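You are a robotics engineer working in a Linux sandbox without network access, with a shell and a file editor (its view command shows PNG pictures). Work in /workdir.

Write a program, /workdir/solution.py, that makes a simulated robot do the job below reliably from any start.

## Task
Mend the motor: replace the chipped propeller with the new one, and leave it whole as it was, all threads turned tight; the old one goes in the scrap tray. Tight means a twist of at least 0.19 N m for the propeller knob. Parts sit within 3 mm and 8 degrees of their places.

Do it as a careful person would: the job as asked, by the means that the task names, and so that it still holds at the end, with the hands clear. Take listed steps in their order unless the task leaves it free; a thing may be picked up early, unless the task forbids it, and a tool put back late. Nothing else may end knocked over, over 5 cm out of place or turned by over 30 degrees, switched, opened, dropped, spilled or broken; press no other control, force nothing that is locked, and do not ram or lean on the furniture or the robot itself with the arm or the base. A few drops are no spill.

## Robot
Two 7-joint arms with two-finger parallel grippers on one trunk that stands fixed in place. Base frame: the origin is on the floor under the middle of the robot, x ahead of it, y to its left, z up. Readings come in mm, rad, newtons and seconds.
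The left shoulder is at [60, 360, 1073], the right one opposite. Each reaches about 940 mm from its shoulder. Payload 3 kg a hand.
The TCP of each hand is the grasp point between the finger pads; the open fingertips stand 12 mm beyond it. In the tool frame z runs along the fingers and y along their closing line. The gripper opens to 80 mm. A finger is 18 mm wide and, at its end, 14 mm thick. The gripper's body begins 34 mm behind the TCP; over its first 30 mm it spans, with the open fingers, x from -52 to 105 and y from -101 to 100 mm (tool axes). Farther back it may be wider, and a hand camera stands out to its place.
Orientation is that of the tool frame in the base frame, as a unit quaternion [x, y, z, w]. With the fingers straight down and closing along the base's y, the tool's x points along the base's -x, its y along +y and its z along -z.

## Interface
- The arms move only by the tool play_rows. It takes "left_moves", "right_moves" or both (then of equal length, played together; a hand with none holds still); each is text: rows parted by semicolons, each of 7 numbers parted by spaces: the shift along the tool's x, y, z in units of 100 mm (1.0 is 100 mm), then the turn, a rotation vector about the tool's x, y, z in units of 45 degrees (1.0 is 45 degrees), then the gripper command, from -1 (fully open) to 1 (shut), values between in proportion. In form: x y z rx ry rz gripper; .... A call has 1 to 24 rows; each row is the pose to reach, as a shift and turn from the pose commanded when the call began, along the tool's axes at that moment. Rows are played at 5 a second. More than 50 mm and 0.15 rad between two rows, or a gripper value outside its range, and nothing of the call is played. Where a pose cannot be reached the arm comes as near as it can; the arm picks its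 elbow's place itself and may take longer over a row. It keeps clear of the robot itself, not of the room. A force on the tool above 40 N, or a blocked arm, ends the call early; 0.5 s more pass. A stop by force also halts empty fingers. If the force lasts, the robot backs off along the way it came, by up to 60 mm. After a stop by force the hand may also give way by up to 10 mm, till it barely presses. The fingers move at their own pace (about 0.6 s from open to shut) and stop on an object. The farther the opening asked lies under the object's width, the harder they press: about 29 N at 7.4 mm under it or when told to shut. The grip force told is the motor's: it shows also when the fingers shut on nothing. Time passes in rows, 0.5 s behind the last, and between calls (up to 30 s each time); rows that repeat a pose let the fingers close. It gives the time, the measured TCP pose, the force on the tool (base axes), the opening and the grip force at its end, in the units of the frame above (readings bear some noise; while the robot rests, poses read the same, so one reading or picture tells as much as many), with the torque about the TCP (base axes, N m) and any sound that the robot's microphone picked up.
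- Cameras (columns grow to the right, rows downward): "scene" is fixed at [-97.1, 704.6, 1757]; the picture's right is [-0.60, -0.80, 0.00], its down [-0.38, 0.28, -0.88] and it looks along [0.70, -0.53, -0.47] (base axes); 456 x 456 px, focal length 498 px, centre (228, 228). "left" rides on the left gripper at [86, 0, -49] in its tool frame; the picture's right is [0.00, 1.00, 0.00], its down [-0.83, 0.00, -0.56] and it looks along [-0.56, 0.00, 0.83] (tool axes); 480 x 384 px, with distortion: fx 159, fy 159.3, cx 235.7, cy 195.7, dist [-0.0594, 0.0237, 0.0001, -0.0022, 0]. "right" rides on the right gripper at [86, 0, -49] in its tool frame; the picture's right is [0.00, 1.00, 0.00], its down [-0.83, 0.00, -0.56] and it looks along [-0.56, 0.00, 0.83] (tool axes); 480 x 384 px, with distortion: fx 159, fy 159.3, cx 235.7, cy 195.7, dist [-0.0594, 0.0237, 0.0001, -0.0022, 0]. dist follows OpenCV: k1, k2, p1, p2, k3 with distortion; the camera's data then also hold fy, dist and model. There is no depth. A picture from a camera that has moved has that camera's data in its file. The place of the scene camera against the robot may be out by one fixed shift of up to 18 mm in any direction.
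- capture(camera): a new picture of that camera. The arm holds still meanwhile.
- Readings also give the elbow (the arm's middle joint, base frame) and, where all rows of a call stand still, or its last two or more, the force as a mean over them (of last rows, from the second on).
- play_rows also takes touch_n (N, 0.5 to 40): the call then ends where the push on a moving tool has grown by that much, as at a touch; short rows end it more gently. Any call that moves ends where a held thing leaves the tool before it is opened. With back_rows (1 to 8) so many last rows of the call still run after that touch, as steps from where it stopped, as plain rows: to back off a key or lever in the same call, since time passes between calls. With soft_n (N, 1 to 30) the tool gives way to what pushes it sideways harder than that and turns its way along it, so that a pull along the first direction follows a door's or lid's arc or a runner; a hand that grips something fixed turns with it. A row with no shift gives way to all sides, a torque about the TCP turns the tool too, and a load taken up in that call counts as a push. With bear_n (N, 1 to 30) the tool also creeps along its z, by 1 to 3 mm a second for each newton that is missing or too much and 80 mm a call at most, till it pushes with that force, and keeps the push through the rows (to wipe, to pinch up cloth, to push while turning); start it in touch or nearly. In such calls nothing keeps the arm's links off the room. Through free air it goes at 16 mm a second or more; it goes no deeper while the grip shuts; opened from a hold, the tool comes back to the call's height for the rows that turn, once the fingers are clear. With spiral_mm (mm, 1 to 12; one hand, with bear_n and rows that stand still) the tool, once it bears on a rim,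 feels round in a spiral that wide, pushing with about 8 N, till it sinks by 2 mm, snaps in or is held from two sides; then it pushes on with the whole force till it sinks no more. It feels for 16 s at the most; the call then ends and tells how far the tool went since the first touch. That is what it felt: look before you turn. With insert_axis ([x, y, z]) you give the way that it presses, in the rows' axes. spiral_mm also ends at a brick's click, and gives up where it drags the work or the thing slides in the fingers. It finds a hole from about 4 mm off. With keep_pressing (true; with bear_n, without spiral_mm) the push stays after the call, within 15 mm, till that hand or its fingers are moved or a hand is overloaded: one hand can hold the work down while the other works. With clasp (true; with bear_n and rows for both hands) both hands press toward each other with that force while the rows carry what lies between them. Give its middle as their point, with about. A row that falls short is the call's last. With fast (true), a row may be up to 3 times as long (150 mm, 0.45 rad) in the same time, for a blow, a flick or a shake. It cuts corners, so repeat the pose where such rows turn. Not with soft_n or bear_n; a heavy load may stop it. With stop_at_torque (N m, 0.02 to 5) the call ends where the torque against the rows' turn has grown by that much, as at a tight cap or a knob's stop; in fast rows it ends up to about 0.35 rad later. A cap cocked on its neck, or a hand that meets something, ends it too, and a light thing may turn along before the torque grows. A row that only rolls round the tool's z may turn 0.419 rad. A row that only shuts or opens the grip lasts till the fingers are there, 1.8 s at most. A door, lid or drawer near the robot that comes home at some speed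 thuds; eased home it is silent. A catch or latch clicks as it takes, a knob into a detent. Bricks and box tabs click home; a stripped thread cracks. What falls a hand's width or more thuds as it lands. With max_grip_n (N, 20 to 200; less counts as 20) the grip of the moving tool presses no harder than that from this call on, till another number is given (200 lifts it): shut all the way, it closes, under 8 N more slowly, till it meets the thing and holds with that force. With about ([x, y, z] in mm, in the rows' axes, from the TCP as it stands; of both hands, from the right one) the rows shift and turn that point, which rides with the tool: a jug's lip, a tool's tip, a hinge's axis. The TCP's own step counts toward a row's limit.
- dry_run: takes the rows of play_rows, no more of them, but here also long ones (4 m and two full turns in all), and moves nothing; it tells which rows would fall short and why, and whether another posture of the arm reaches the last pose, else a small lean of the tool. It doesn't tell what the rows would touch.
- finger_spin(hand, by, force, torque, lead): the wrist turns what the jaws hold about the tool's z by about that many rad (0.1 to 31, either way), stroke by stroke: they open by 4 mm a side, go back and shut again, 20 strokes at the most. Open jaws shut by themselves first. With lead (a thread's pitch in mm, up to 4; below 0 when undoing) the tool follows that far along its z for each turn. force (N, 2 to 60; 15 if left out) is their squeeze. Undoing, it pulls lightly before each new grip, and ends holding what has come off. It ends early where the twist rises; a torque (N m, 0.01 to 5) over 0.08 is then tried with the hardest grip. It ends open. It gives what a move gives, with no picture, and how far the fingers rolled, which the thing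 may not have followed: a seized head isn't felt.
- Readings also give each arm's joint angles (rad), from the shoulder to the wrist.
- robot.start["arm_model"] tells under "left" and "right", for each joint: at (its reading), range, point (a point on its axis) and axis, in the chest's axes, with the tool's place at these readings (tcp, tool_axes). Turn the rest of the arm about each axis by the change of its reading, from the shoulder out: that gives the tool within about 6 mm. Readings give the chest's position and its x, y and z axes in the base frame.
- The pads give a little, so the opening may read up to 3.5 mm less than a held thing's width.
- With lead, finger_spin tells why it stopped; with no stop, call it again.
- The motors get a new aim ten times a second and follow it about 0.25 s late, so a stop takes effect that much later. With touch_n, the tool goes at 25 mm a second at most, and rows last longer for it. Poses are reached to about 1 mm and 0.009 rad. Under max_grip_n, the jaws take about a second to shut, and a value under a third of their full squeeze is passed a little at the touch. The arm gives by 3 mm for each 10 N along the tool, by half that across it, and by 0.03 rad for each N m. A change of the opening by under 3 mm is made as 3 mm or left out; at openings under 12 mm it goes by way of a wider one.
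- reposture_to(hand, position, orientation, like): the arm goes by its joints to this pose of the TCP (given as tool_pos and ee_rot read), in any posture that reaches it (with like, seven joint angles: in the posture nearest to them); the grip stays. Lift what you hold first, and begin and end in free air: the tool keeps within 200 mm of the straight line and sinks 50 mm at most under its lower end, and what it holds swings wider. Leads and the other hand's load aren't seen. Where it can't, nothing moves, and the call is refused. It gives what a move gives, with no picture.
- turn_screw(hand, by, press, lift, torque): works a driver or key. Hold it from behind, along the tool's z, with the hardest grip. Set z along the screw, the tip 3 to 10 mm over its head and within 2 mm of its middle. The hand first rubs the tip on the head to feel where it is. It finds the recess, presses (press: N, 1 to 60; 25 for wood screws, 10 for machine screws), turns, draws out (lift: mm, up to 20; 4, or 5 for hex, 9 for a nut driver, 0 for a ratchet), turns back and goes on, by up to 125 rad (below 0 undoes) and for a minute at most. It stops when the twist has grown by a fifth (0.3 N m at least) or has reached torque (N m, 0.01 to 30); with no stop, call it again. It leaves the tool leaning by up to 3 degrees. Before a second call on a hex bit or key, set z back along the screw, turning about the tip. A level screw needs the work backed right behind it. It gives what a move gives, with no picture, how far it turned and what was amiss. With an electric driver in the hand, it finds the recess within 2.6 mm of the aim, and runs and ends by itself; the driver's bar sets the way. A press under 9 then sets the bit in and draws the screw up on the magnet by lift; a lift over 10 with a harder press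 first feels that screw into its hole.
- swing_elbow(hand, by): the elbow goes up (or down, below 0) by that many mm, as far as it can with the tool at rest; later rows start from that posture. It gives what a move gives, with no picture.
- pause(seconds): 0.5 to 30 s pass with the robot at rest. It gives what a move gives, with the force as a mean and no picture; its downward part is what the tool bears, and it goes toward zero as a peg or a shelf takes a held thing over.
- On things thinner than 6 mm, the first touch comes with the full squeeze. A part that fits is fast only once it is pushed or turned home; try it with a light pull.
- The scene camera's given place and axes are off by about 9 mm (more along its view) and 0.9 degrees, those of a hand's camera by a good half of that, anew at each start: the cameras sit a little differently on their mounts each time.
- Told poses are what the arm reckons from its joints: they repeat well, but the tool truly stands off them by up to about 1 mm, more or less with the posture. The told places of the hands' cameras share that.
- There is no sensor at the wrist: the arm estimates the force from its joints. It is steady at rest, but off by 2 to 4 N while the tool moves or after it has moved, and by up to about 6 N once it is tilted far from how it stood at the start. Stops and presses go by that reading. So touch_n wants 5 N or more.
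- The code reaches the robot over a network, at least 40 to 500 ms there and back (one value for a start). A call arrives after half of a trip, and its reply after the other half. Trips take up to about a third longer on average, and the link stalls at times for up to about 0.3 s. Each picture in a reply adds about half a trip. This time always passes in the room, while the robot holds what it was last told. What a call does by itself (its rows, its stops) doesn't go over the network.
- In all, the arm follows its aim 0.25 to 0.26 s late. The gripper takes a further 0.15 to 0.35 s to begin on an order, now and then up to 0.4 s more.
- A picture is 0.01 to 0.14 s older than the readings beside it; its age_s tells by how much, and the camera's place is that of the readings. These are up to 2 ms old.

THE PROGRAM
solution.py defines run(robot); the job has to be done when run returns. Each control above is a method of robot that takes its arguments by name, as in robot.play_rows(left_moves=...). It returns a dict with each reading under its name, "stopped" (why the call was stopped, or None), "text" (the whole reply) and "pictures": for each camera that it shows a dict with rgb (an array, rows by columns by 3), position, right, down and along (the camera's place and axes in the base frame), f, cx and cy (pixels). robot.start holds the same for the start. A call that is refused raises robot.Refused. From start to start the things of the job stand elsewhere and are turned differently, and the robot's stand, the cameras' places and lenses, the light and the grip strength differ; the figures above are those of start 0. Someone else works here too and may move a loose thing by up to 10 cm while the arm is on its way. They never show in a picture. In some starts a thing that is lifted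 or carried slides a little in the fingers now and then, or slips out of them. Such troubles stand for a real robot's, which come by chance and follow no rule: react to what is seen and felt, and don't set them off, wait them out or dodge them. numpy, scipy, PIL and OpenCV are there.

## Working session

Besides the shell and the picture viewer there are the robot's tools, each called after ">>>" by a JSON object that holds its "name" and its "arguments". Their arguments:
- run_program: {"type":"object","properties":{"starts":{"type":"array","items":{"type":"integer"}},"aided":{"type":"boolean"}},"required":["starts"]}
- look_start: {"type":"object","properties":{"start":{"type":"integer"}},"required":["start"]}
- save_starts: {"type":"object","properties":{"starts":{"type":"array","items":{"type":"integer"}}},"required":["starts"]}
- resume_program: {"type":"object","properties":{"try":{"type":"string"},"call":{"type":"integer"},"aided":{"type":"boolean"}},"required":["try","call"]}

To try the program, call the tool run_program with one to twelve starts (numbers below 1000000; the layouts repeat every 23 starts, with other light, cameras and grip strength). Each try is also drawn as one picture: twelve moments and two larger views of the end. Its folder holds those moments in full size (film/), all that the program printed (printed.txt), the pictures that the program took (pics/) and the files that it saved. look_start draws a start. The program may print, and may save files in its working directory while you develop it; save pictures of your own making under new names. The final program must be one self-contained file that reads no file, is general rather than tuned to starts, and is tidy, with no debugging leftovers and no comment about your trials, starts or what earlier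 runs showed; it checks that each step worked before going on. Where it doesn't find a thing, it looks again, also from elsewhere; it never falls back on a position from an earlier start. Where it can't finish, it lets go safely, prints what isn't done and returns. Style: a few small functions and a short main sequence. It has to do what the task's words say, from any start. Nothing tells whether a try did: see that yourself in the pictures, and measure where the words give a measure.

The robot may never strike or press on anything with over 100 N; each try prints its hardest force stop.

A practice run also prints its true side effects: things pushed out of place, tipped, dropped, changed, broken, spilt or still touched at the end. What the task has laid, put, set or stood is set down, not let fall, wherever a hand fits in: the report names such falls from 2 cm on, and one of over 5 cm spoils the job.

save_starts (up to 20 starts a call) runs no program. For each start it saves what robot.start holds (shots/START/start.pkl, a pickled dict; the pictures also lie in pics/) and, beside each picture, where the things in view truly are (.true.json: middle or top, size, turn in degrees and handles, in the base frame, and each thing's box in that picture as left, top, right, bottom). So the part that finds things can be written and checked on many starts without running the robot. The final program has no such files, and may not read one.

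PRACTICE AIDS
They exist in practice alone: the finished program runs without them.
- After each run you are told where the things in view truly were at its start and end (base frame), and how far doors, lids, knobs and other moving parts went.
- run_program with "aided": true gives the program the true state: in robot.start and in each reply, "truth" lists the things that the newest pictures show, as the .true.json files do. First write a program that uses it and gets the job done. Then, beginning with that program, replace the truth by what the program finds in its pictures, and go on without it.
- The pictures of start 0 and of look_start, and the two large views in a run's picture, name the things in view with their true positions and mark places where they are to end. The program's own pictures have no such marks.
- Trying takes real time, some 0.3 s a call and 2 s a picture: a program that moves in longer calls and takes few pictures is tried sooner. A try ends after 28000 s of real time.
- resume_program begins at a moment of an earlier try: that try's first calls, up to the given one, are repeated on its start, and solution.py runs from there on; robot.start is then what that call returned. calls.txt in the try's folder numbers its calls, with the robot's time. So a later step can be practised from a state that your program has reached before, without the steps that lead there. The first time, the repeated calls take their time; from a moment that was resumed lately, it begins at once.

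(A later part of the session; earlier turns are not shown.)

View /workdir/v/a.png

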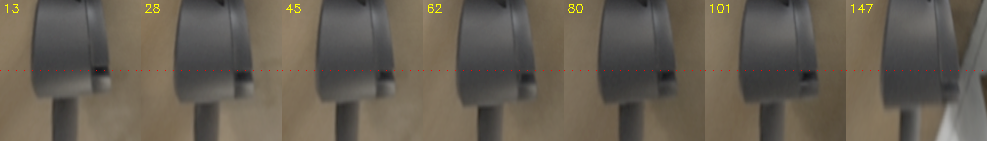

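```bash
cd /workdir && wc -l main.py && sed -n 1,420p main.py
```

```text
1037 main.py
"""Mend the motor: knob and washer off, propellers swapped, washer on, knob turned tight.

The hand nearer to the motor does the work on it. A propeller whose place that hand can't reach
passes to or from the other hand by way of the bench. A place is a complex number x + iy in the
base frame. Units: mm, degrees, N and N m.
"""
from contextlib import suppress
from dataclasses import dataclass, replace
from typing import NamedTuple

import cv2
import numpy as np
from scipy.optimize import least_squares
from scipy.spatial.transform import Rotation

SHAFT_TIP = 287      # over the bench
OVERHEAD = 340       # height over the bench at which a loaded hand clears everything
FINGERTIP = 12       # beyond the TCP
STIFFNESS = 1.7      # of the arm, N/mm
TWIST = 0.35         # tightening twist: the 0.19 asked, and room for the reading's error
WOOD, GREY, GREEN, RED, UNSEEN = range(5)
HUES = np.array([0.16 - 0.31j, -0.04j, -0.3 - 0.36j, 0.47 - 0.12j])  # log(R/G) + i log(B/G)


class Mishap(Exception):
    """A step went wrong and may be tried again."""


class Stuck(Exception):
    """The job can't go on."""


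# ---------------------------------------------------------------- shapes

class Pose(NamedTuple):
    """At yaw 0 a hand's camera is on the robot's side and its jaws close along y. At pitch 0 the
    fingers point straight down; more pitch raises the camera's side."""
    at: complex
    z: float
    yaw: float = 0
    pitch: float = 0

    def but(self, **changes):
        return self._replace(**changes)

    def up(self, by):
        return self.but(z=self.z + by)

    def off(self, other):
        return max(abs(a - b) for a, b in zip(self, other))

    def axes(self):
        return Rotation.from_euler("yz", [180 + self.pitch, self.yaw], degrees=True)


def turn(degrees):
    return np.exp(1j * np.radians(degrees))


def grid(half, cell):
    ticks = np.arange(-round(half / cell), round(half / cell) + 1) * cell
    return ticks[:, None] + 1j * ticks


def line(start, end, step):
    """Poses from start (left out) to end, no more than step and 7.5 degrees apart."""
    way = Pose(*(b - a for a, b in zip(start, end)))
    count = int(max(np.hypot(abs(way.at), way.z) / step, np.hypot(way.yaw, way.pitch) / 7.5)) + 1
    return [Pose(*(a + w * i / count for a, w in zip(start, way))) for i in range(1, count)] + [end]


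def placed(solids, at, z, yaw):
    """Solids are upright cylinders (place, radius, foot, top); this shifts and turns them."""
    return [(at + p * turn(yaw), r, z + foot, z + top) for p, r, foot, top in solids]


MOTOR = ([(0, 45, 0, 222), (0, 22, 222, 292), (310 * turn(-65), 36, 0, 112), (530 * turn(-65), 80, 0, 210)]
         + [(50 * turn(a), 38, 0, 62) for a in range(45, 360, 90)]                              # block
         + [(64 * turn(a), 44, 0, 20) for a in range(45, 360, 90)]                              # its foot
         + [(d * turn(115), 10, foot, 196) for d, foot in ((55, 85), (75, 115), (93, 145))]     # fin
         + [(d * turn(-65), 20, 105, 145) for d in range(60, 480, 25)])                         # tube

# The gripper and the right arm's wrist, as balls (place, height, radius) about the TCP.
GRIPPER = ([(1j * y, z, 32 - abs(y) / 14) for y in np.linspace(-81, 81, 7) for z in (62 - abs(y) / 12, 76)]
           + [(1j * y, z, 13) for y in (-46, 46) for z in (0, 20)]
           + [(-86, 58, 30), (-50, 80, 28), (30, 60, 24), (58, 128, 34)]
           + [(0, z, 50) for z in (125, 165, 207, 250)])
WRIST = [(-88, 207, 56), (-88 + 76j, 207, 56), (-160 + 65j, 250, 55), (-240 + 20j, 300, 62)]


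@dataclass(eq=False)
class Thing:
    name: str
    colour: int
    outline: callable       # whether a place, in the thing's own axes, lies within it
    levels: tuple           # heights over its foot at which it has that outline
    solids: list
    radius: float
    height: float
    period: float           # it looks the same after this turn
    grips: tuple = ()       # (TCP's place, tool's yaw, drawback) in its own axes
    width: float = 0        # between the jaws
    hold: float = 0         # TCP over its foot
    seat: float = 0         # its foot over the bench when it is on the shaft
    bore: tuple = ((5, 1),)  # circles round its hole: radius, and weight (above 0 if brighter outside)
    chamfer: float = 0.7    # their depth under its top
    at: complex = None
    yaw: float = 0
    on_shaft: bool = False
    proud: float = 0        # how far over its seat it is there
    fallen: bool = False
    upset: bool = False     # on its edge or upside down, after a fall
    on_edge: bool = False

    @property
    def small(self):
        return self.radius < 50

    def shape(self, on_edge):
        """The thing as it shows and can be gripped, lying flat or standing on its edge."""
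        def outline(p):
            hub = (abs(p.real) < self.width / 2) & (abs(p.imag) < self.height / 2)
            return hub | (abs(p.real) < 0.7 * self.radius) & (abs(p.imag) < 3)
        grips = [(0, 90, 0), (0, -90, 15)] if self.small else [(0, 0, 0), (0, 180, 0)]
        levels = (8, 22) if self.small else (29,)
        return replace(self, outline=outline, levels=levels, period=180, grips=grips) if on_edge else self


def propeller(name):
    def outline(p):
        q = p * np.where(p.real < 0, -1, 1) - (63 - 3.7j)
        return (abs(p) < 29) | (np.hypot(q.real / 37.6, (q.imag + 0.19 * q.real) / 28) < 1)
    solids = [(0, 28, 0, 40)] + [(d * turn(-4), 31, 6, 35) for d in (-70, -52, 52, 70)]
    grips = [(0, side + skew, abs(skew) / 5) for side in (0, 180) for skew in (0, -30, 30)]
    return Thing(name, GREY, outline, (22,), solids, 102, 40, 180, grips, 54, 33, 223)


def knob():
    grips = [(3 * turn(lobe), lobe + side, 0) for lobe in (0, 120, 240) for side in (-90, 90)]
    return Thing("knob", RED, lambda p: abs(p) < 18 + 3 * np.cos(3 * np.angle(p)), (2, 14), [(0, 21, 0, 16)],
                 21, 16, 120, grips, 35.5, 13.5, 274, ((4.6, 1), (7.7, -1)), 0)


def washer():
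    grips = [(0, yaw, 0) for yaw in range(0, 360, 30)]
    return Thing("washer", GREY, lambda p: abs(p) < 16, (1, 9), [(0, 16, 0, 10)], 16, 10, 1, grips, 30.7, 13.5, 263)


def tray():
    rim = ([complex(x, y) for x in range(-126, 127, 18) for y in (-66, 66)]
           + [complex(x, y) for x in (-126, 126) for y in range(-48, 49, 16)])
    return Thing("scrap tray", GREEN, lambda p: (abs(p.real) < 129) & (abs(p.imag) < 69), (2, 26),
                 [(p, 6, 0, 28) for p in rim], 148, 28, 180)


def card():
    """The instruction card, which leans back; its outline is a strip along its lower edge."""
    posts = [(complex(x, y), 20, 0, 1.4 * x + 40) for x in range(0, 161, 32) for y in range(-272, 273, 32)]
    return Thing("card", GREY, lambda p: (abs(p.real) < 20) & (abs(p.imag) < 210), (0,), posts, 212, 265, 360)


# ---------------------------------------------------------------- seeing

def project(picture, mount, at, z):
    """Pixels of points, with the camera's told place and axes corrected by mount."""
    told = np.column_stack([picture["right"], picture["down"], picture["along"]])
    points = np.stack(np.broadcast_arrays(np.real(at), np.imag(at), z), -1)
    local = ((points - picture["position"]) @ told - mount[:3]) @ Rotation.from_rotvec(mount[3:]).as_matrix()
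    depth = np.maximum(local[..., 2], np.hypot(local[..., 0], local[..., 1]) / 3 + 1e-6)
    x, y = local[..., 0] / depth, local[..., 1] / depth
    k1, k2, p1, p2, k3 = picture.get("dist", np.zeros(5))
    r = x * x + y * y
    gain = 1 + r * (k1 + r * (k2 + r * k3)) + 2 * (p1 * y + p2 * x)
    return np.stack([(x * gain + p2 * r) * picture["f"] + picture["cx"],
                     (y * gain + p1 * r) * picture.get("fy", picture["f"]) + picture["cy"]], -1)


def colour_cast(hues):
    """The shift that brings many hues both to the bench's wood and to grey; the wood sets it exactly."""
    casts = grid(0.33, 0.03).reshape(-1, 1)
    wood, grey = ((abs(hues - casts - HUES[colour]) < 0.09).mean(1) for colour in (WOOD, GREY))
    cast = casts[np.argmax((wood + 0.005) * grey), 0]
    for window in (0.1, 0.08, 0.08):
        wood = abs(hues - cast - HUES[WOOD]) < window
        if wood.mean() > 0.02:
            cast = hues[wood].mean() - HUES[WOOD]
    return cast


class Photo:
    """A hand camera's picture, its pixels sorted by hue."""

    def __init__(self, picture, mount, blade_in_view):
        self.picture, self.mount = picture, mount
        light = np.log(cv2.blur(np.float32(picture["rgb"]), (3, 3)) + 8)
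        hue = light[..., 0] - light[..., 1] + 1j * (light[..., 2] - light[..., 1])
        row, column = np.indices(hue.shape)
        aside = abs(column - picture["cx"])
        gripper = (row > 305) | (row > 230) & (aside > 48)
        hue -= colour_cast(hue[::6, ::6].ravel())
        self.colours = np.uint8(abs(hue[..., None] - HUES).argmin(-1))
        for red in cv2.findContours(np.uint8(self.colours == RED), cv2.RETR_EXTERNAL, cv2.CHAIN_APPROX_SIMPLE)[0]:
            cv2.fillConvexPoly(self.colours, cv2.convexHull(red), RED)      # over brass and glare
        self.colours[gripper | blade_in_view & (aside < 100) & (self.colours == GREY)] = UNSEEN
        self.bare = np.uint8((abs(hue - HUES[WOOD]) < 0.13) & ~gripper)

    def past(self, solids):
        """The colours, with the grey that these solids account for counted as unseen."""
        colours = self.colours.copy()
        for at, radius, foot, top in solids:
            rims = project(self.picture, self.mount, at + radius * turn(np.arange(0, 360, 30)), [[foot], [top]])
            cv2.fillConvexPoly(colours, cv2.convexHull(np.int32(rims.reshape(-1, 2))), UNSEEN)
        return np.where(self.colours == GREY, colours, self.colours)

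    def plan(self, layer, area, z, smooth=cv2.INTER_NEAREST):
        """A layer of the picture, laid out over an area of places at the height z."""
        pixels = np.float32(project(self.picture, self.mount, area, z))
        return cv2.remap(layer, pixels, None, smooth, borderValue=UNSEEN)


def blur(layer, cells):
    return cv2.GaussianBlur(layer, (0, 0), cells)


def best(fits):
    return max(fits, key=lambda fit: fit[0])


def match_outline(photos, thing, near, foot, span, cell, yaws=(0,), others=()):
    """Where the thing's outline fits best within span of near: (score up to 1, place, yaw).

    Of several photos, two have to agree; in the rest the thing may be hidden."""
    fringe = min(thing.radius / 15, 5)
    size = thing.radius + fringe + 12
    area, fits = near + grid(span + size, cell), []
    colours = np.stack([[photo.plan(layer, area, foot + level) for level in thing.levels]
                        for photo in photos for layer in [photo.past(others)]], -1)
    same, other = (colours == thing.colour).all(0), ((colours != thing.colour) & (colours != UNSEEN)).any(0)
    votes, seen = np.float32(same) - other, np.float32(same | other)

    def mean(mask):
        kernel = np.float32(mask / mask.sum())
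        return np.atleast_3d(cv2.filter2D(votes, -1, kernel) / np.maximum(cv2.filter2D(seen, -1, kernel), 0.3) ** 0.7)

    for yaw in yaws:
        out = cell * cv2.distanceTransform(np.uint8(~thing.outline(grid(size, cell) / turn(yaw))), cv2.DIST_L2, 5)
        inside, around = mean(out == 0), mean((out > fringe) & (out <= fringe + 11))
        two = np.sort((inside - around) / 2 - abs(inside + around) / 4)[..., -2:]
        score = 0.75 * two[..., 0] + 0.25 * two[..., -1] - 2 * (abs(area - near) > span)
        fits.append((score.max(), area.flat[score.argmax()], yaw))
    return best(fits)


def match_bore(photo, part, near, z, span=9):
    """Where the circles round the part's hole fit best, its top being at z: (score, place)."""
    cell = 0.2
    area, patch = near + grid(span + 10, cell), grid(10, cell) + 1e-6
    green = photo.plan(np.float32(photo.picture["rgb"][..., 1]), area, z - part.chamfer, cv2.INTER_CUBIC)
    slope = np.array(np.gradient(blur(np.log(np.maximum(green, 0) + 20), 2), cell))
    slope /= np.sqrt(np.hypot(*slope) + 0.02)
    rings = sum(weight * np.exp(-4 * (abs(patch) - radius) ** 2) for radius, weight in part.bore) / abs(patch)
    kernel = rings / abs(rings).sum() * patch / abs(patch)
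    score = cv2.filter2D(slope[0], -1, kernel.real) + cv2.filter2D(slope[1], -1, kernel.imag)
    score[abs(area - near) > span] = -1
    return score.max(), area.flat[score.argmax()]


def match_blades(photos, at, foot, yaw):
    """A propeller's exact yaw, near the one given, from the edges of its twisted blades."""
    yaws, rim, score = yaw + np.arange(-12, 12, 0.25), turn(np.arange(-125, 126, 5)), 0
    for photo in photos:
        grey = blur(np.float32(photo.colours == GREY) + np.float32(photo.colours == UNSEEN) / 2, 1)
        for margin in (-2, 2):
            edge = 63 - 3.7j + (36.6 + margin) * (1 - 0.19j) * rim.real + 1j * (28 + margin) * rim.imag
            for side in (-1, 1):
                area, z = at + side * edge * turn(yaws[:, None]), foot + 23.6 + 17 * np.angle(edge)
                score -= margin * np.minimum(photo.plan(grey, area, z, cv2.INTER_LINEAR), 1).mean(1)
    return yaws[score.argmax()]


# ---------------------------------------------------------------- moving

class Hand:
    def __init__(self, robot, side):
        self.robot, self.side, self.reply = robot, side, robot.start
        self.sign = 1 if side == "left" else -1
        self.shoulder = complex(*robot.start["arm_model"][side]["point"][0][:2])
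        self.opening = 80
        self.aim = self.axes = None     # as commanded: the rows count from here
        self.aim_as_read()
        self.mount = np.zeros(6)        # how the camera sits off its told place and axes
        self.sights = []                # (photo, pixel of the knob's middle), to work that out from
        self.load = None
        self.offset, self.twist = 0, 0  # the load's place and yaw in the hand
        self.hole = 0                   # where its hole showed when it was taken

    def read(self, name):
        return self.reply[f"{self.side}_{name}"]

    @property
    def pose(self):
        x, y, z = self.read("tool_pos")
        yaw, pitch, _ = (Rotation.from_quat(self.read("ee_rot")) * Pose(0, 0).axes()).as_euler("ZYX", degrees=True)
        return Pose(complex(x, y), z, self.unwrap(yaw, complex(x, y)), 5 * round(pitch / 5))

    def aim_as_read(self, sag=0):
        self.aim, self.axes = self.pose.up(-sag), Rotation.from_quat(self.read("ee_rot"))

    def bearing(self, at):
        return np.degrees(np.angle(at - self.shoulder))

    def easy_yaw(self, at):
        """The middle of the wrist's range, which spans a good 150 degrees either way."""
        return self.bearing(at) - 45 * self.sign

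    def unwrap(self, yaw, at):
        return (yaw - self.easy_yaw(at) + 180) % 360 - 180 + self.easy_yaw(at)

    def yaws(self, at, first, period):
        """Those of the yaws first + k * period that the wrist allows, the nearest first."""
        yaws, now = self.unwrap(first + np.arange(0, 360, period), at), self.aim.yaw
        return sorted(yaws[abs(yaws - self.easy_yaw(at)) < 145], key=lambda yaw: abs(yaw - now))

    def reaches(self, pose, spare=0):
        """Whether the wrist, 207 mm behind the TCP and 88 mm off the tool's axis, is within the arm's length."""
        level = (self.shoulder - pose.at) / turn(pose.yaw)
        side = complex(level.real, self.reply["chest position"][2] - pose.z) * turn(pose.pitch)
        return np.hypot(np.hypot(side.real, level.imag) - 88, side.imag - 207) < 712 - spare

    def nearest(self, pose):
        while not self.reaches(pose):
            pose = pose.but(at=pose.at - 2 * turn(self.bearing(pose.at)))
        return pose

    def balls(self, pose):
        """Places, heights and radii of balls that stand for the wrist, the gripper and the load."""
        swing = turn(self.bearing(pose.at) - pose.yaw)
        p, z, r = np.array([(complex(p.real, -self.sign * p.imag) * swing, z, r) for p, z, r in WRIST] + GRIPPER).T
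        side = (p.real + 1j * z) / turn(pose.pitch)
        balls = np.array([side.real + 1j * p.imag, side.imag, r])
        if self.load:
            p, r, foot, top = np.array(placed(self.load.solids, self.offset, -self.load.hold, self.twist)).T
            balls = np.c_[balls, [p, (foot + top) / 2, r]]
        return pose.at + balls[0] * turn(pose.yaw), pose.z + balls[1], balls[2]

    def holds(self, part):
        return -4 < self.read("width") - part.width < 6 and self.read("grasp_force") > 8

    def play(self, rows, **options):
        """Play rows (shift in mm, turn in degrees, in the tool's axes); whether they were cut short."""
        text = "; ".join(" ".join(f"{value:.5f}" for value in (*np.divide(row[:3], 100), *np.divide(row[3:], 45),
                                                               1 - self.opening / 40)) for row in rows)
        self.reply = self.robot.play_rows(**{f"{self.side}_moves": text}, **options)
        cut_short = bool(self.reply["stopped"]) or "out of reach" in self.reply["text"]
        if cut_short or "spiral_mm" in options:
            self.aim_as_read()
        elif "about" in options:
            self.aim_as_read(self.read("force")[2] / STIFFNESS * ("bear_n" in options))
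        if self.load and not self.holds(self.load):
            part, self.load = self.load, None
            part.fallen = True
            raise Mishap(f"the {part.name} slipped out of the fingers")
        return cut_short

    def push(self, goal, step, **options):
        """Aim along a line to a pose, which a thing may keep the tool from; whether it was cut short."""
        poses = line(self.aim, goal, step)
        for first in range(0, len(poses), 22):
            batch, start, back = poses[first:first + 22], self.aim, self.axes.inv()
            rows = [(*back.apply([(pose.at - start.at).real, (pose.at - start.at).imag, pose.z - start.z]),
                     *(back * pose.axes()).as_rotvec(degrees=True)) for pose in [start] + batch]
            self.aim, self.axes = batch[-1], batch[-1].axes()
            if self.play(rows if np.linalg.norm(rows[0]) > 1 else rows[1:], **options):
                return True
        return False

    def move(self, goal, step=18, within=1.5):
        """Go through free air to a pose, and make sure of being there."""
        for _ in range(4):
            self.push(goal, step)
            if self.reply["stopped"]:
                raise Mishap(f"the {self.side} hand was {self.reply['stopped']}")
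            if self.pose.off(goal) < within:
                return
            self.aim_as_read()
        if self.pose.off(goal) > 4:
            raise Mishap(f"the {self.side} hand fell short")

    def rise(self, z, step=18):
        if self.pose.z < z - 2:
            self.move(self.nearest(self.aim.but(z=z)), step, within=3)

    def unwind(self):
        """Joints 1 and 3 may wind against each other until their range runs out; undo that, in free air."""
        first, _, third, *rest = self.read("joint angles")
        if abs(first) > 1.1:
            with suppress(self.robot.Refused):
                self.reply = self.robot.reposture_to(hand=self.side, position=self.read("tool_pos"),
                                                     orientation=self.read("ee_rot"), like=[first + third, 0, 0, *rest])
            self.aim_as_read()

    def feel(self, z, force=7):
        """Go down towards z until something bears the hand; the height at which it stands."""
        for _ in range(4):
            before = self.pose.z
            stopped = self.push(self.aim.but(z=z), 3.5, touch_n=force)
            if not stopped or not z + 2 < self.pose.z < before - 1:
                break
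        height = self.pose.z
        if height > self.aim.z + 2:
            self.push(self.aim.but(z=height), 5)
        return height

    def anchored(self):
        """Whether the load resists a light pull."""
        z = self.pose.z
        self.push(self.aim.but(z=z + 8), 2)
        risen = self.pose.z - z
        self.push(self.aim.but(z=z), 2)
        return risen < 2.5
```

```bash
cd /workdir && sed -n 420,1060p main.py
```

```text
        return risen < 2.5

    def jaws(self, opening):
        if opening != self.opening:
            self.opening = opening
            self.play([np.zeros(6)] * 2)

    def grasp(self, part):
        self.jaws(0)
        if not self.holds(part):
            raise Mishap(f"the fingers missed the {part.name}")
        pose = self.pose
        self.load, self.offset, self.twist = part, (part.at - pose.at) / turn(pose.yaw), part.yaw - pose.yaw

    def release(self):
        """Open the jaws a little, note where the load stays, and draw the fingers up off it."""
        part, pose, self.load = self.load, self.pose, None
        part.at, part.yaw = pose.at + self.offset * turn(pose.yaw), pose.yaw + self.twist
        self.jaws(part.width + 16)
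        self.rise(pose.z + 40, 10)

    def roll(self, degrees, rows, **options):
        """Turn the load clockwise about its own axis; why that stopped, if it did."""
        self.play([(0, 0, 0, 0, 0, degrees * i / rows) for i in range(1, rows + 1)],
                  about=[float(-self.offset.real), float(self.offset.imag), 0], **options)
        return self.reply["stopped"] or ""

    def spin(self, turns, **options):
        """Turn the knob on its 1 mm thread, stroke by stroke; why that stopped, if it did."""
        self.reply = self.robot.finger_spin(hand=self.side, by=2 * np.pi * turns, force=30,
                                            lead=float(np.sign(turns)), **options)
        self.aim_as_read()
        self.load, self.opening = None, 0 if self.read("grasp_force") > 8 else min(self.read("width"), 80)
        return self.reply["stopped"] or ""

    def look(self):
        picture = self.robot.capture(camera=self.side)["pictures"][self.side]
        return Photo(picture, self.mount, self.load is not None and not self.load.small)


# ---------------------------------------------------------------- the work place

class Bench:
    """The hands, and what is known of the bench and the things on it."""

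    def __init__(self, robot):
        self.hands = self.worker, self.helper = Hand(robot, "left"), Hand(robot, "right")
        self.knob, self.washer, self.tray, self.card = knob(), washer(), tray(), card()
        self.old, self.new = propeller("chipped propeller"), propeller("new propeller")
        self.loose = [self.tray, self.new, self.old, self.knob, self.washer]
        self.z = self.shaft = None              # the top's height and the motor's place
        self.yaw = self.lobe = 0                # the motor's turn, and the knob's as it was at first
        self.area = self.room = None            # places on the top, and the bare wood round each

    def foot(self, thing):
        return self.z + (thing.seat + thing.proud) * thing.on_shaft

    def solids(self, *but):
        """All that stands on the bench, but for some things."""
        solids = placed(MOTOR, self.shaft, self.z, self.yaw)
        for thing in [self.card] + self.loose:
            if thing.at is not None and thing not in (*but, self.worker.load, self.helper.load):
                solids += placed(thing.solids, thing.at, self.foot(thing), thing.yaw)
        return solids

    def clearance(self, hand, poses, rise=0, but=None):
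        """For each pose, the gap between all else and the hand with its load, swept up by rise."""
        at, z, radius = np.array([hand.balls(pose) for pose in poses]).transpose(1, 0, 2)[..., None]
        place, girth, foot, top = np.array(self.solids(but)).T
        aside, over = abs(at - place) - girth.real, np.maximum(z.real - top.real, foot.real - z.real - rise)
        gaps = np.hypot(np.maximum(aside, 0), np.maximum(over, 0)) - radius.real
        return np.minimum(gaps.min((1, 2)), (z - radius).real[:, :len(WRIST)].min((1, 2)) - self.z)


def way_up(bench, hand, pose, height):
    """The clearest way from a pose to a height over the bench: aside if need be, then up."""
    ways = []
    for shift in [0] + [far * turn(angle) for far in (30, 70) for angle in range(0, 360, 45)]:
        low = hand.nearest(pose.but(at=pose.at + shift))
        high = hand.nearest(low.but(z=max(pose.z, bench.z + height)))
        gaps = np.minimum(bench.clearance(hand, line(pose, low, 15) + line(low, high, 20)), 20)
        ways.append((gaps.min() + gaps.mean() - abs(shift) / 10, [low, high]))
        if gaps.min() == 20:
            break
    return best(ways)[1]


def travel(bench, hand, goal, within=1.5):
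    """Go to a pose by the lowest way that is clear; only near its ends may it be cramped."""
    for height in (0, 110, OVERHEAD):
        way = way_up(bench, hand, hand.aim, height) + way_up(bench, hand, goal, height)[::-1] + [goal]
        gaps = bench.clearance(hand, sum((line(a, b, 15) for a, b in zip([hand.aim] + way, way)), [hand.aim]))
        ramp = np.arange(len(gaps)) - 5
        if all(gaps > np.minimum(gaps[0] + ramp, gaps[-1] + ramp[::-1]).clip(max=20)):
            break
    for via in way:
        rising = via.z > hand.aim.z and abs(via.at - hand.aim.at) < 20
        step = 36 if rising or min(via.z, hand.aim.z) > bench.z + OVERHEAD - 5 else 18
        if via.off(hand.aim) > 0.3:
            hand.move(via, step, within if via == goal else 4)


def park(hand, z):
    """Take a hand up to z and out of the other's way."""
    at = hand.shoulder + 330 + 190j * hand.sign
    if abs(hand.pose.at - at) > 20:
        hand.rise(z)
        hand.move(Pose(at, z + 90), 36, within=4)


def stand_back(bench, hand):
    if hand.pose.z < bench.z + OVERHEAD:
        travel(bench, hand, way_up(bench, hand, hand.aim, OVERHEAD)[1], within=4)
    park(hand, bench.z + OVERHEAD)


# ---------------------------------------------------------------- finding things

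def spot_motor(bench):
    """Find the knob roughly, where the lines of sight of both hands to a red spot meet."""
    for ahead, aside, z in ((580, 0, 1235), (540, 130, 1270), (540, -130, 1270), (650, 0, 1200)):
        for hand in sorted(bench.hands, key=lambda hand: hand.sign * (hand.pose.at.imag - aside)):
            hand.move(Pose(complex(ahead, aside + 230 * hand.sign), z), 36, within=4)
        photos, area, fits = [hand.look() for hand in bench.hands], complex(ahead + 150, aside) + grid(330, 3), []
        for height in range(950, 1120, 6):
            reds = [np.float32(photo.plan(photo.colours, area, height) == RED) for photo in photos]
            score = np.min([blur(red, 4) - 1.5 * blur(red, 14) for red in reds], 0)
            fits.append((score.max(), area.flat[score.argmax()], height))
        score, at, height = best(fits)
        if score > 0.35:
            bench.shaft, bench.z = at, height - bench.knob.seat
            bench.worker, bench.helper = sorted(bench.hands, key=lambda hand: abs(at - hand.shoulder))
            return
    raise Stuck("the motor's knob is not to be seen")


def knob_top(bench):
    return bench.z + bench.knob.seat + bench.knob.height


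def sight_knob(bench, hand, views, doubt):
    """Sight the knob's brass ring from views (height over it, turn of the wrist); in how many it showed."""
    part, before = bench.knob, len(hand.sights)
    for height, swing in views:
        top = knob_top(bench)
        hand.move(hand.nearest(Pose(bench.shaft, top + height, hand.easy_yaw(bench.shaft) + swing * hand.sign)),
                  36, within=4)
        photo = hand.look()
        score, at, z = best((*match_bore(photo, part, match_outline([photo], part, bench.shaft, z - 16, 50, 1.5)[1],
                                         z, 14), z) for z in top + np.linspace(-1.5, 1.5, 7) * doubt)
        if score > 0.25:
            hand.sights.append((photo, project(photo.picture, hand.mount, at, z)))
            bench.shaft, bench.z = fit_camera(bench, hand, (15, 15, doubt))
    return len(hand.sights) - before


def fit_camera(bench, hand, doubt):
    """Fit the camera's mount, and the ring's position within doubt, to the hand's sights of it."""
    guess = np.r_[bench.shaft.real, bench.shaft.imag, knob_top(bench), np.zeros(6)]
    scale = np.r_[doubt, [4] * 3, [0.008] * 3]

    def misfit(steps):
        x, y, z, *mount = guess + steps * scale
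        return np.concatenate([steps] + [(project(photo.picture, mount, complex(x, y), z) - pixel) / 0.4
                                         for photo, pixel in hand.sights])

    x, y, z, *hand.mount[:] = guess + least_squares(misfit, np.zeros(9), loss="soft_l1", f_scale=2).x * scale
    return complex(x, y), z - bench.knob.seat - bench.knob.height


def measure_shaft(bench):
    """Measure the shaft's place, and its height by touch; on the way, set both cameras true."""
    worker, helper = bench.worker, bench.helper
    park(worker, bench.z + OVERHEAD + 30)
    sight_knob(bench, helper, [(110, 45), (90, 125), (70, -30), (100, -75), (70, -115)], 15)
    park(helper, bench.z + OVERHEAD + 30)
    if sight_knob(bench, worker, [(130, 45), (70, 135), (70, 45), (70, -45)], 8) < 3:
        raise Stuck("the knob's ring is not to be made out")
    worker.jaws(8)
    worker.move(worker.aim.but(at=bench.shaft, z=knob_top(bench) + 45))
    touch = worker.feel(knob_top(bench) - 25) - FINGERTIP
    if abs(touch - knob_top(bench)) > 28:
        raise Stuck("the knob isn't felt where it was seen")
    bench.z += touch - knob_top(bench)
    worker.rise(touch + 32)
    worker.jaws(80)
    sight_knob(bench, worker, [(32, -45), (32, -135), (32, 45), (32, 135)], 0.05)
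    fit_camera(bench, helper, (1, 1, 1))


def locate(bench, photos, thing, near, span, fallen=False):
    """Look for a thing on the bench within span of near, and note how it lies; whether it is there."""
    others, fits = bench.solids(thing, bench.tray), []
    for on_edge in (False, True) if fallen else (thing.on_edge,):
        shape = thing.shape(on_edge)
        step = shape.period / 12
        _, at, yaw = match_outline(photos, shape, near, bench.z, span, 2.5 if thing.small else 5,
                                   thing.yaw + np.arange(-6 * step, 6 * step, max(step, 1)), others)
        score, at, yaw = match_outline(photos, shape, at, bench.z, 8, thing.radius / 70,
                                       yaw + np.arange(-step, step), others)
        fits.append((score - 0.15 * (on_edge and not thing.small), at, yaw, on_edge))    # a blade looks like a hub
    score, at, yaw, on_edge = best(fits)
    if score < (0.48 if thing.colour == GREY and len(photos) > 1 else 0.35):
        return False
    thing.at, thing.yaw, thing.on_edge, thing.upset = at, yaw, on_edge, on_edge
    return True


def inspect(bench, hand, part):
    """Look at a part on the bench from close by, and note its exact pose; whether it is there."""
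    hand.jaws(80)
    photo, top = hand.look(), bench.z + part.height
    score, at = match_bore(photo, part, part.at, top, 16)
    if score < 0.3:
        if not locate(bench, [photo], part, part.at, 130):
            return False
    else:
        locate(bench, [photo], part, at, 0)
        part.at, part.yaw = at, part.yaw if part.small else match_blades([photo], at, bench.z, part.yaw)
    if part is bench.knob:      # only its top has the brass ring
        part.upset |= match_bore(photo, replace(part, bore=part.bore[1:]), part.at, top, 2)[0] < 0.25
    return True


def lookouts(bench, hand):
    """Yield photos of the bench from one place overhead after another."""
    for shift in (-130 + 170j, -130 - 170j, -260, -60 + 380j, 60 + 120j, 60 - 120j, -260 - 250j):
        at = bench.shaft + complex(shift.real, shift.imag * hand.sign) * turn(bench.yaw)
        travel(bench, hand, hand.nearest(Pose(at, bench.z + OVERHEAD + 40)), within=4)
        hand.unwind()
        if not hand.load:
            hand.jaws(80)
        yield hand.look()


def look_down(bench, hand, part):
    """A photo from straight above a part; of a small one from low down, if there is room."""
    low = [Pose(part.at + 86 * turn(yaw), bench.z + 130, yaw) for yaw in hand.yaws(part.at, 0, 30)]
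    clear = [pose for pose, gap in zip(low, bench.clearance(hand, low, OVERHEAD))
             if gap > 20 and hand.reaches(pose) and part.small]
    travel(bench, hand, clear[0] if clear else hand.nearest(Pose(part.at + 60, bench.z + OVERHEAD)), within=4)
    return hand.look()


def map_bench(bench, photos):
    """Note the room on the bench's bare wood, and where the card stands behind the motor."""
    bench.area = bench.shaft + grid(600, 5)[60:190] * turn(bench.yaw)
    wood = np.array([cv2.medianBlur(photo.plan(photo.bare, bench.area, bench.z), 3) == 1 for photo in photos])
    wood = wood.any(0) & (wood.all(0).mean(1, keepdims=True) > 0.25)
    bench.room = 5 * cv2.distanceTransform(np.pad(np.uint8(wood), 1), cv2.DIST_L2, 5)[1:-1, 1:-1]
    _, bench.card.at, bench.card.yaw = match_outline(
        photos, bench.card, bench.shaft + (170 + 230j) * turn(bench.yaw), bench.z, 100, 5,
        bench.yaw + np.arange(-30, 31, 3), bench.solids(bench.card))


def survey(bench, hand, *wanted):
    """See the bench afresh from overhead, and look on from elsewhere for the things wanted."""
    views = lookouts(bench, hand)
    photos = [next(views), next(views)]
    map_bench(bench, photos)
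    for thing in bench.loose:
        if not thing.on_shaft and thing not in wanted:
            any(locate(bench, photos, thing, thing.at, span) for span in (0, 130))
    for thing in wanted:
        while not locate(bench, photos, thing, bench.shaft, 600, thing.fallen):
            photos.append(next(views, None))
            if photos[-1] is None:
                raise Stuck(f"the {thing.name} is not to be found")
        if thing.fallen:    # whether it stands on its edge shows best from straight above
            locate(bench, [look_down(bench, hand, thing)], thing, thing.at, thing.radius, fallen=True)


# ---------------------------------------------------------------- taking and setting down

def best_grip(bench, hand, part, at, yaw, pitches=(0, -15, 15, 30, 45)):
    """The hand's best grip on the part if it lay so: (merit, pose), or no pose if none has room.

    A plumb grip is best, but a part that lies upside down is taken leaning, to be tipped the farther."""
    grips, wish = [], -25 if part.upset and not part.on_edge else 0
    for pitch in (0,) if part.on_shaft else {wish, *pitches}:
        for offset, twist, drawback in part.shape(part.on_edge).grips:
            for tool_yaw in hand.yaws(at, yaw + twist, 360):
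                pose = Pose(at + offset * turn(yaw) + pitch / 9 * turn(tool_yaw),
                            bench.foot(part) + part.hold + abs(pitch) / 9, tool_yaw, pitch)
                if hand.reaches(pose):
                    cost = drawback + abs(tool_yaw - hand.aim.yaw) / 60 + 2.5 * abs(pitch - wish) ** 0.5
                    grips.append((cost, pose))
    gaps = bench.clearance(hand, [pose for _, pose in grips], 40, but=part) if grips else []
    return best([(-100, None)] + [(min(gap, 20) - cost, pose) for gap, (cost, pose) in zip(gaps, grips)
                                  if gap > -4 or part.on_shaft])


def choose_hand(bench, part, taker):
    """The hand that is to take a part, the taker if it can; the other one stands back."""
    hand = bench.worker
    if not part.on_shaft:
        hand = max(bench.hands, key=lambda arm: best_grip(bench, arm, part, part.at, part.yaw)[0] + 12 * (arm is taker))
    stand_back(bench, bench.helper if hand is bench.worker else bench.worker)
    return hand


def hover(bench, hand, part):
    """Bring the hand to stand over its best grip on a part; that grip."""
    grip = best_grip(bench, hand, part, part.at, part.yaw)[1]
    if not grip:
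        raise Mishap(f"the {hand.side} hand can't get at the {part.name}")
    travel(bench, hand, grip.up(40))
    return grip


def approach(bench, hand, part):
    """Go to a part on the bench, until a close look shows it where it was expected."""
    for _ in range(5):
        if part.on_edge:
            return
        hover(bench, hand, part)
        expected = part.at
        if not inspect(bench, hand, part):
            survey(bench, hand, part)
        elif abs(part.at - expected) < 8:
            return
    raise Mishap(f"the {part.name} isn't where it was seen")


def grip_part(bench, hand, part):
    """Lower the open fingers round a part and shut them; whether they stand plumb and at full depth."""
    grip = hover(bench, hand, part)
    hand.jaws(part.width + 17)
    depth = hand.feel(grip.z)
    hand.grasp(part)
    return depth < grip.z + 2.5 and not grip.pitch


def see_hole(hand):
    """Where the load's hole lies in the hand."""
    part, pose = hand.load, hand.pose
    score, bore = match_bore(hand.look(), part, pose.at, pose.z - part.hold + part.height, 12)
    if score < 0.2:
        raise Mishap(f"the {part.name} sits askew in the fingers")
    return (bore - pose.at) / turn(pose.yaw)


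def topple(bench, hand, part):
    """Push a propeller that lies on its side over onto its foot: that end of the hub has a notch."""
    hover(bench, hand, part)
    photo = hand.look()
    strips = part.at + (np.arange(-15, 16) + np.array([[-16j], [0], [16j]])) * turn(part.yaw)
    right, middle, left = photo.plan(np.float32(photo.picture["rgb"][..., 1]), strips, bench.z + 54)
    way = turn(part.yaw + (90 if np.std(left - middle) > np.std(right - middle) else -90))
    hand.feel(bench.z + 54)
    hand.push(hand.aim.but(at=part.at + 55 * way), 4, touch_n=12)


def take(bench, hand, part):
    """Draw a part off the shaft, or lift it off the bench; whether it is held well enough to be put."""
    if part.on_shaft:
        square = grip_part(bench, hand, part) and part is bench.old
        if part is bench.knob and hand.anchored():
            if not any("come off" in hand.spin(-4) for _ in range(7)):
                raise Stuck("the knob doesn't come off")
            hand.grasp(part)
        hand.rise(bench.z + SHAFT_TIP + part.hold + 14, 5)
        part.on_shaft = False
    else:
        approach(bench, hand, part)
        if part.on_edge and not part.small:
            topple(bench, hand, part)
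            raise Mishap(f"the {part.name} lay on its side")
        square = grip_part(bench, hand, part) and not part.upset
        if square:
            hand.hole = see_hole(hand)
            hand.offset = complex(hand.offset.real, hand.hole.imag)     # the jaws shift it along their line
        hand.rise(hand.pose.z + 40, 10)
    return square


def set_down(hand, z):
    """Lower the load until it is borne with the TCP near z, and let go."""
    over = hand.feel(z - 8) - z
    if over > 12:
        raise Mishap(f"something is in the way of the {hand.load.name}")
    if over < -5 and not hand.load.upset:
        raise Mishap(f"nothing bears the {hand.load.name}")
    hand.release()


def free_pose(bench, hand, taker, z, pitch):
    """A pose close at hand that sets the load on bare wood, with room for the taker to grip it."""
    part, choice = hand.load, (-np.inf, None)
    wish = bench.shaft + (-90 + 170j * hand.sign if part.small else -160) * turn(bench.yaw)
    places, room = bench.area[::3, ::3].ravel(), bench.room[::3, ::3].ravel()
    options = [(3 * min(free, 70) - abs(at - wish) - abs(yaw - hand.aim.yaw) / 2, Pose(at, z, yaw, pitch))
               for at, free in zip(places, room)
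               if free > 33 and all(arm.reaches(Pose(at, bench.z), spare=15) for arm in (hand, taker))
               for yaw in hand.yaws(at, bench.yaw + 90 - hand.twist, 30)]
    for merit, pose in sorted(options, key=lambda option: -option[0]):
        if merit > choice[0] and hand.reaches(pose):
            ends = placed(part.solids, pose.at, 0, pose.yaw + hand.twist)
            gap = min(19, *bench.clearance(hand, [pose], OVERHEAD),
                      *(room[abs(places - end[0]).argmin()] - 28 for end in ends))
            if gap > 2:
                gap = min(gap, best_grip(bench, taker, part, pose.at, pose.yaw + hand.twist, (0,))[0] + 4)
            if gap > 2:
                choice = best([choice, (merit - 8 * (19 - gap), pose)])
    return choice[1]


def set_aside(bench, hand, taker):
    """Set the load on the bench; one that is upset is tipped over as it goes down."""
    part = hand.load
    height, pitch = (35, 55) if part.upset else (part.hold, hand.aim.pitch)
    pose = free_pose(bench, hand, taker, bench.z + height, pitch)
    if not pose:
        raise Stuck(f"there is no free place for the {part.name}")
    travel(bench, hand, pose.up(45))
    set_down(hand, pose.z)
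    if part.upset:
        part.yaw = pose.yaw - 90    # so that the next tip goes on the same way


def over_tray(bench, hand):
    """Bring the held propeller lengthwise over the tray; whether the tray is seen to be there."""
    box, z = bench.tray, bench.z + 4 + hand.load.hold
    drawbacks, poses = zip(*[(abs(shift) / 3 + abs(skew) / 3, hand.nearest(Pose(box.at + shift * turn(box.yaw), z, yaw)))
                             for shift in grid(14, 7).flat for skew in (-10, 0, 10)
                             for yaw in hand.yaws(box.at, box.yaw + 4 + skew - hand.twist, 180)])
    travel(bench, hand, poses[np.argmax(bench.clearance(hand, poses, 50, but=box).clip(max=15) - drawbacks)].up(60))
    photo, local = hand.look(), grid(130, 3)
    area, inner = hand.pose.at + local * turn(box.yaw), box.outline(1.25 * local)
    green, bare = photo.plan(photo.colours, area, bench.z + 14) == GREEN, photo.plan(photo.bare, area, bench.z + 14) == 1
    return green[inner].sum() > 10 * bare[inner].sum()


def lay_in_tray(bench, hand):
    box, part = bench.tray, hand.load
    if not over_tray(bench, hand):
        survey(bench, hand, box)
        over_tray(bench, hand)
    set_down(hand, bench.z + 4 + part.hold)
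    survey(bench, hand, box)
    ends = (part.at + np.array([-85, 85]) * turn(part.yaw) - box.at) / turn(box.yaw)
    if not box.outline(ends).all():
        raise Mishap(f"the {part.name} doesn't lie within the tray")


# ---------------------------------------------------------------- work on the shaft

def probe(bench, part, force=7):
    """Press on the part, a finger either side of the shaft, and note how proud it is; whether it is home."""
    hand, top = bench.worker, bench.z + part.seat + part.height + FINGERTIP
    hand.move(hand.aim.but(at=bench.shaft))
    hand.jaws(17)
    part.at, part.proud = bench.shaft, hand.feel(top - 4 - force / STIFFNESS, force) - top
    part.on_shaft = part.proud > -4
    hand.rise(max(hand.pose.z, bench.z + SHAFT_TIP) + 30, 10)
    return abs(part.proud) < 1.8


def onto_shaft(bench, hand, yaw, force):
    """Lower the load's hole onto the shaft, feeling round for it if it bears; the TCP's height when home."""
    part = hand.load
    home, over = bench.z + part.seat + part.hold, Pose(bench.shaft, bench.z + SHAFT_TIP + 12 + part.hold, yaw)
    travel(bench, hand, over.but(z=bench.z + OVERHEAD))
    shift = see_hole(hand) - hand.hole
    if abs(shift) > 5:
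        raise Mishap(f"the {part.name} has slid in the fingers")
    hand.offset += shift - shift.real / 2       # a slide downward looks like one towards the camera
    hand.move(over.but(at=bench.shaft - hand.offset * turn(yaw)))
    if hand.feel(home - 6) > home + 8:
        hand.play([np.zeros(6)] * 5, bear_n=force, spiral_mm=4)
    hand.offset = (bench.shaft - hand.pose.at) / turn(hand.pose.yaw)
    return home


def slide_on(bench, hand, yaw, force):
    """Push the load down the shaft, let go and press on it; whether it is home."""
    part, home = hand.load, onto_shaft(bench, hand, yaw, force)
    if hand.pose.z > home + 7 and hand.feel(home - 20, 32) > home + 10:
        raise Mishap(f"the {part.name} doesn't go down the shaft")
    hand.release()
    return probe(bench, part, force + 4)


def fit_washer(bench, hand):
    if not slide_on(bench, hand, hand.yaws(bench.shaft, hand.aim.yaw, 30)[0], 8):
        raise Mishap("the washer isn't on its seat")


def fit_propeller(bench, hand):
    """Fit it turned as the old one was; if it rests on the drive pin, turn it by steps until it drops."""
    part, swings = hand.load, [4, -8, 12, -16, 20, -24]
    home = slide_on(bench, hand, hand.yaws(bench.shaft, bench.yaw - 90 - hand.twist, 180)[0], 28)
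    while not home:
        if not (swings and part.on_shaft):
            raise Mishap(f"the {part.name} isn't on its seat")
        grip_part(bench, hand, part)
        hand.roll(swings.pop(0), 10, stop_at_torque=0.7)
        hand.release()
        home = probe(bench, part, 32)


def start_knob(bench, hand):
    """Set the knob on the shaft and turn it, without letting go, until it resists a pull."""
    onto_shaft(bench, hand, max(hand.yaws(bench.shaft, bench.lobe - hand.twist, 120)), 8)
    hand.roll(min(240, hand.pose.yaw - hand.easy_yaw(bench.shaft) + 150), 22, bear_n=6)
    if not hand.anchored():
        raise Mishap("the knob hasn't taken the thread")
    hand.release()


def fit_knob(bench, hand):
    """Start the knob and run it down; feel that it is on its seat, and try its twist with a fresh grip."""
    part = hand.load
    start_knob(bench, hand)
    for _ in range(4):
        home = probe(bench, part)
        hand.jaws(80)
        part.yaw = match_outline([hand.look()], part, part.at, bench.foot(part), 2, 0.4, range(0, 120, 2))[2]
        grip_part(bench, hand, part)
        if home and "torque" in hand.roll(12, 24, stop_at_torque=TWIST):
            return hand.release()
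        any(hand.spin(4, torque=TWIST) for _ in range(5))
        hand.rise(knob_top(bench) + 30, 10)
    raise Mishap("the knob doesn't come tight on its seat")


# ---------------------------------------------------------------- the job

def recover(bench, hand, part, taker):
    """After a mishap, get the hand empty and clear, and find out where the part is."""
    over_motor = abs(hand.pose.at - bench.shaft) < 15
    if hand.load and over_motor and hand.anchored():
        hand.release()
    if not hand.load:
        hand.jaws(max(hand.opening, part.width + 17))
    hand.rise(bench.z + (OVERHEAD if over_motor else part.hold + 45), 6)
    if hand.load:
        part.on_shaft, bench.room = False, np.minimum(bench.room, abs(bench.area - hand.pose.at))
        set_aside(bench, hand, taker)
    elif over_motor and hand is bench.worker:
        probe(bench, part)
    if not part.on_shaft:
        survey(bench, hand, part)


def bring(bench, part, put=None, taker=None):
    """Take a part and have the taker put it, or just set it aside; after a mishap, begin from where it is."""
    hand, taker, trouble = bench.worker, taker or bench.worker, None
    for _ in range(16):
        try:
            if trouble:
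                recover(bench, hand, part, taker)
                trouble = None
            hand = choose_hand(bench, part, taker)
            if take(bench, hand, part) and put and hand is taker:
                return put(bench, hand)
            set_aside(bench, hand, taker)
            if part.upset:
                survey(bench, hand, part)
            elif not put:
                return
        except Mishap as mishap:
            trouble = mishap
            print(f"Trying again: {mishap}.")
    raise Stuck(f"too many tries with the {part.name}")


def find_things(bench):
    spot_motor(bench)
    measure_shaft(bench)
    photos = [photo for photo, _ in bench.worker.sights]
    for part in (bench.knob, bench.washer, bench.old):
        part.at, part.on_shaft = bench.shaft, True
        part.yaw = match_outline(photos, part, part.at, bench.foot(part), 0, part.radius / 80, range(-part.period, 0))[2]
    bench.old.yaw = match_blades(photos, bench.shaft, bench.foot(bench.old), bench.old.yaw)
    bench.yaw, bench.lobe = bench.old.yaw + 90, bench.knob.yaw
    survey(bench, bench.worker, bench.tray, bench.new)


def scrap_propeller(bench):
    taker = bench.worker
    if not taker.reaches(Pose(bench.tray.at, bench.z)):
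        taker = min(bench.hands, key=lambda hand: abs(bench.tray.at - hand.shoulder))
    bring(bench, bench.old, lay_in_tray, taker)


def let_go(bench):
    """Set down whatever is still held, and take both hands clear."""
    for hand in sorted(bench.hands, key=lambda hand: hand.load is None):
        for _ in range(2):
            try:
                if hand.load:
                    recover(bench, hand, hand.load, hand)
                hand.jaws(max(hand.opening, 72))
                stand_back(bench, hand)
                break
            except (Mishap, Stuck, hand.robot.Refused) as trouble:
                print(f"While clearing the {hand.side} hand: {trouble}.")


def run(robot):
    bench = Bench(robot)
    steps = [("find the things", find_things),
             ("take the knob off", bring, bench.knob),
             ("take the washer off", bring, bench.washer),
             ("scrap the chipped propeller", scrap_propeller),
             ("fit the new propeller", bring, bench.new, fit_propeller),
             ("put the washer back", bring, bench.washer, fit_washer),
             ("screw the knob on tight", bring, bench.knob, fit_knob)]
    try:
        while steps:
            name, step, *arguments = steps[0]
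            step(bench, *arguments)
            print(f"Done: {steps.pop(0)[0]}.")
    except (Mishap, Stuck, robot.Refused) as trouble:
        print(f"Stopped: {trouble}. Not done: {', '.join(step[0] for step in steps)}.")
    if bench.z is not None:
        let_go(bench)
```

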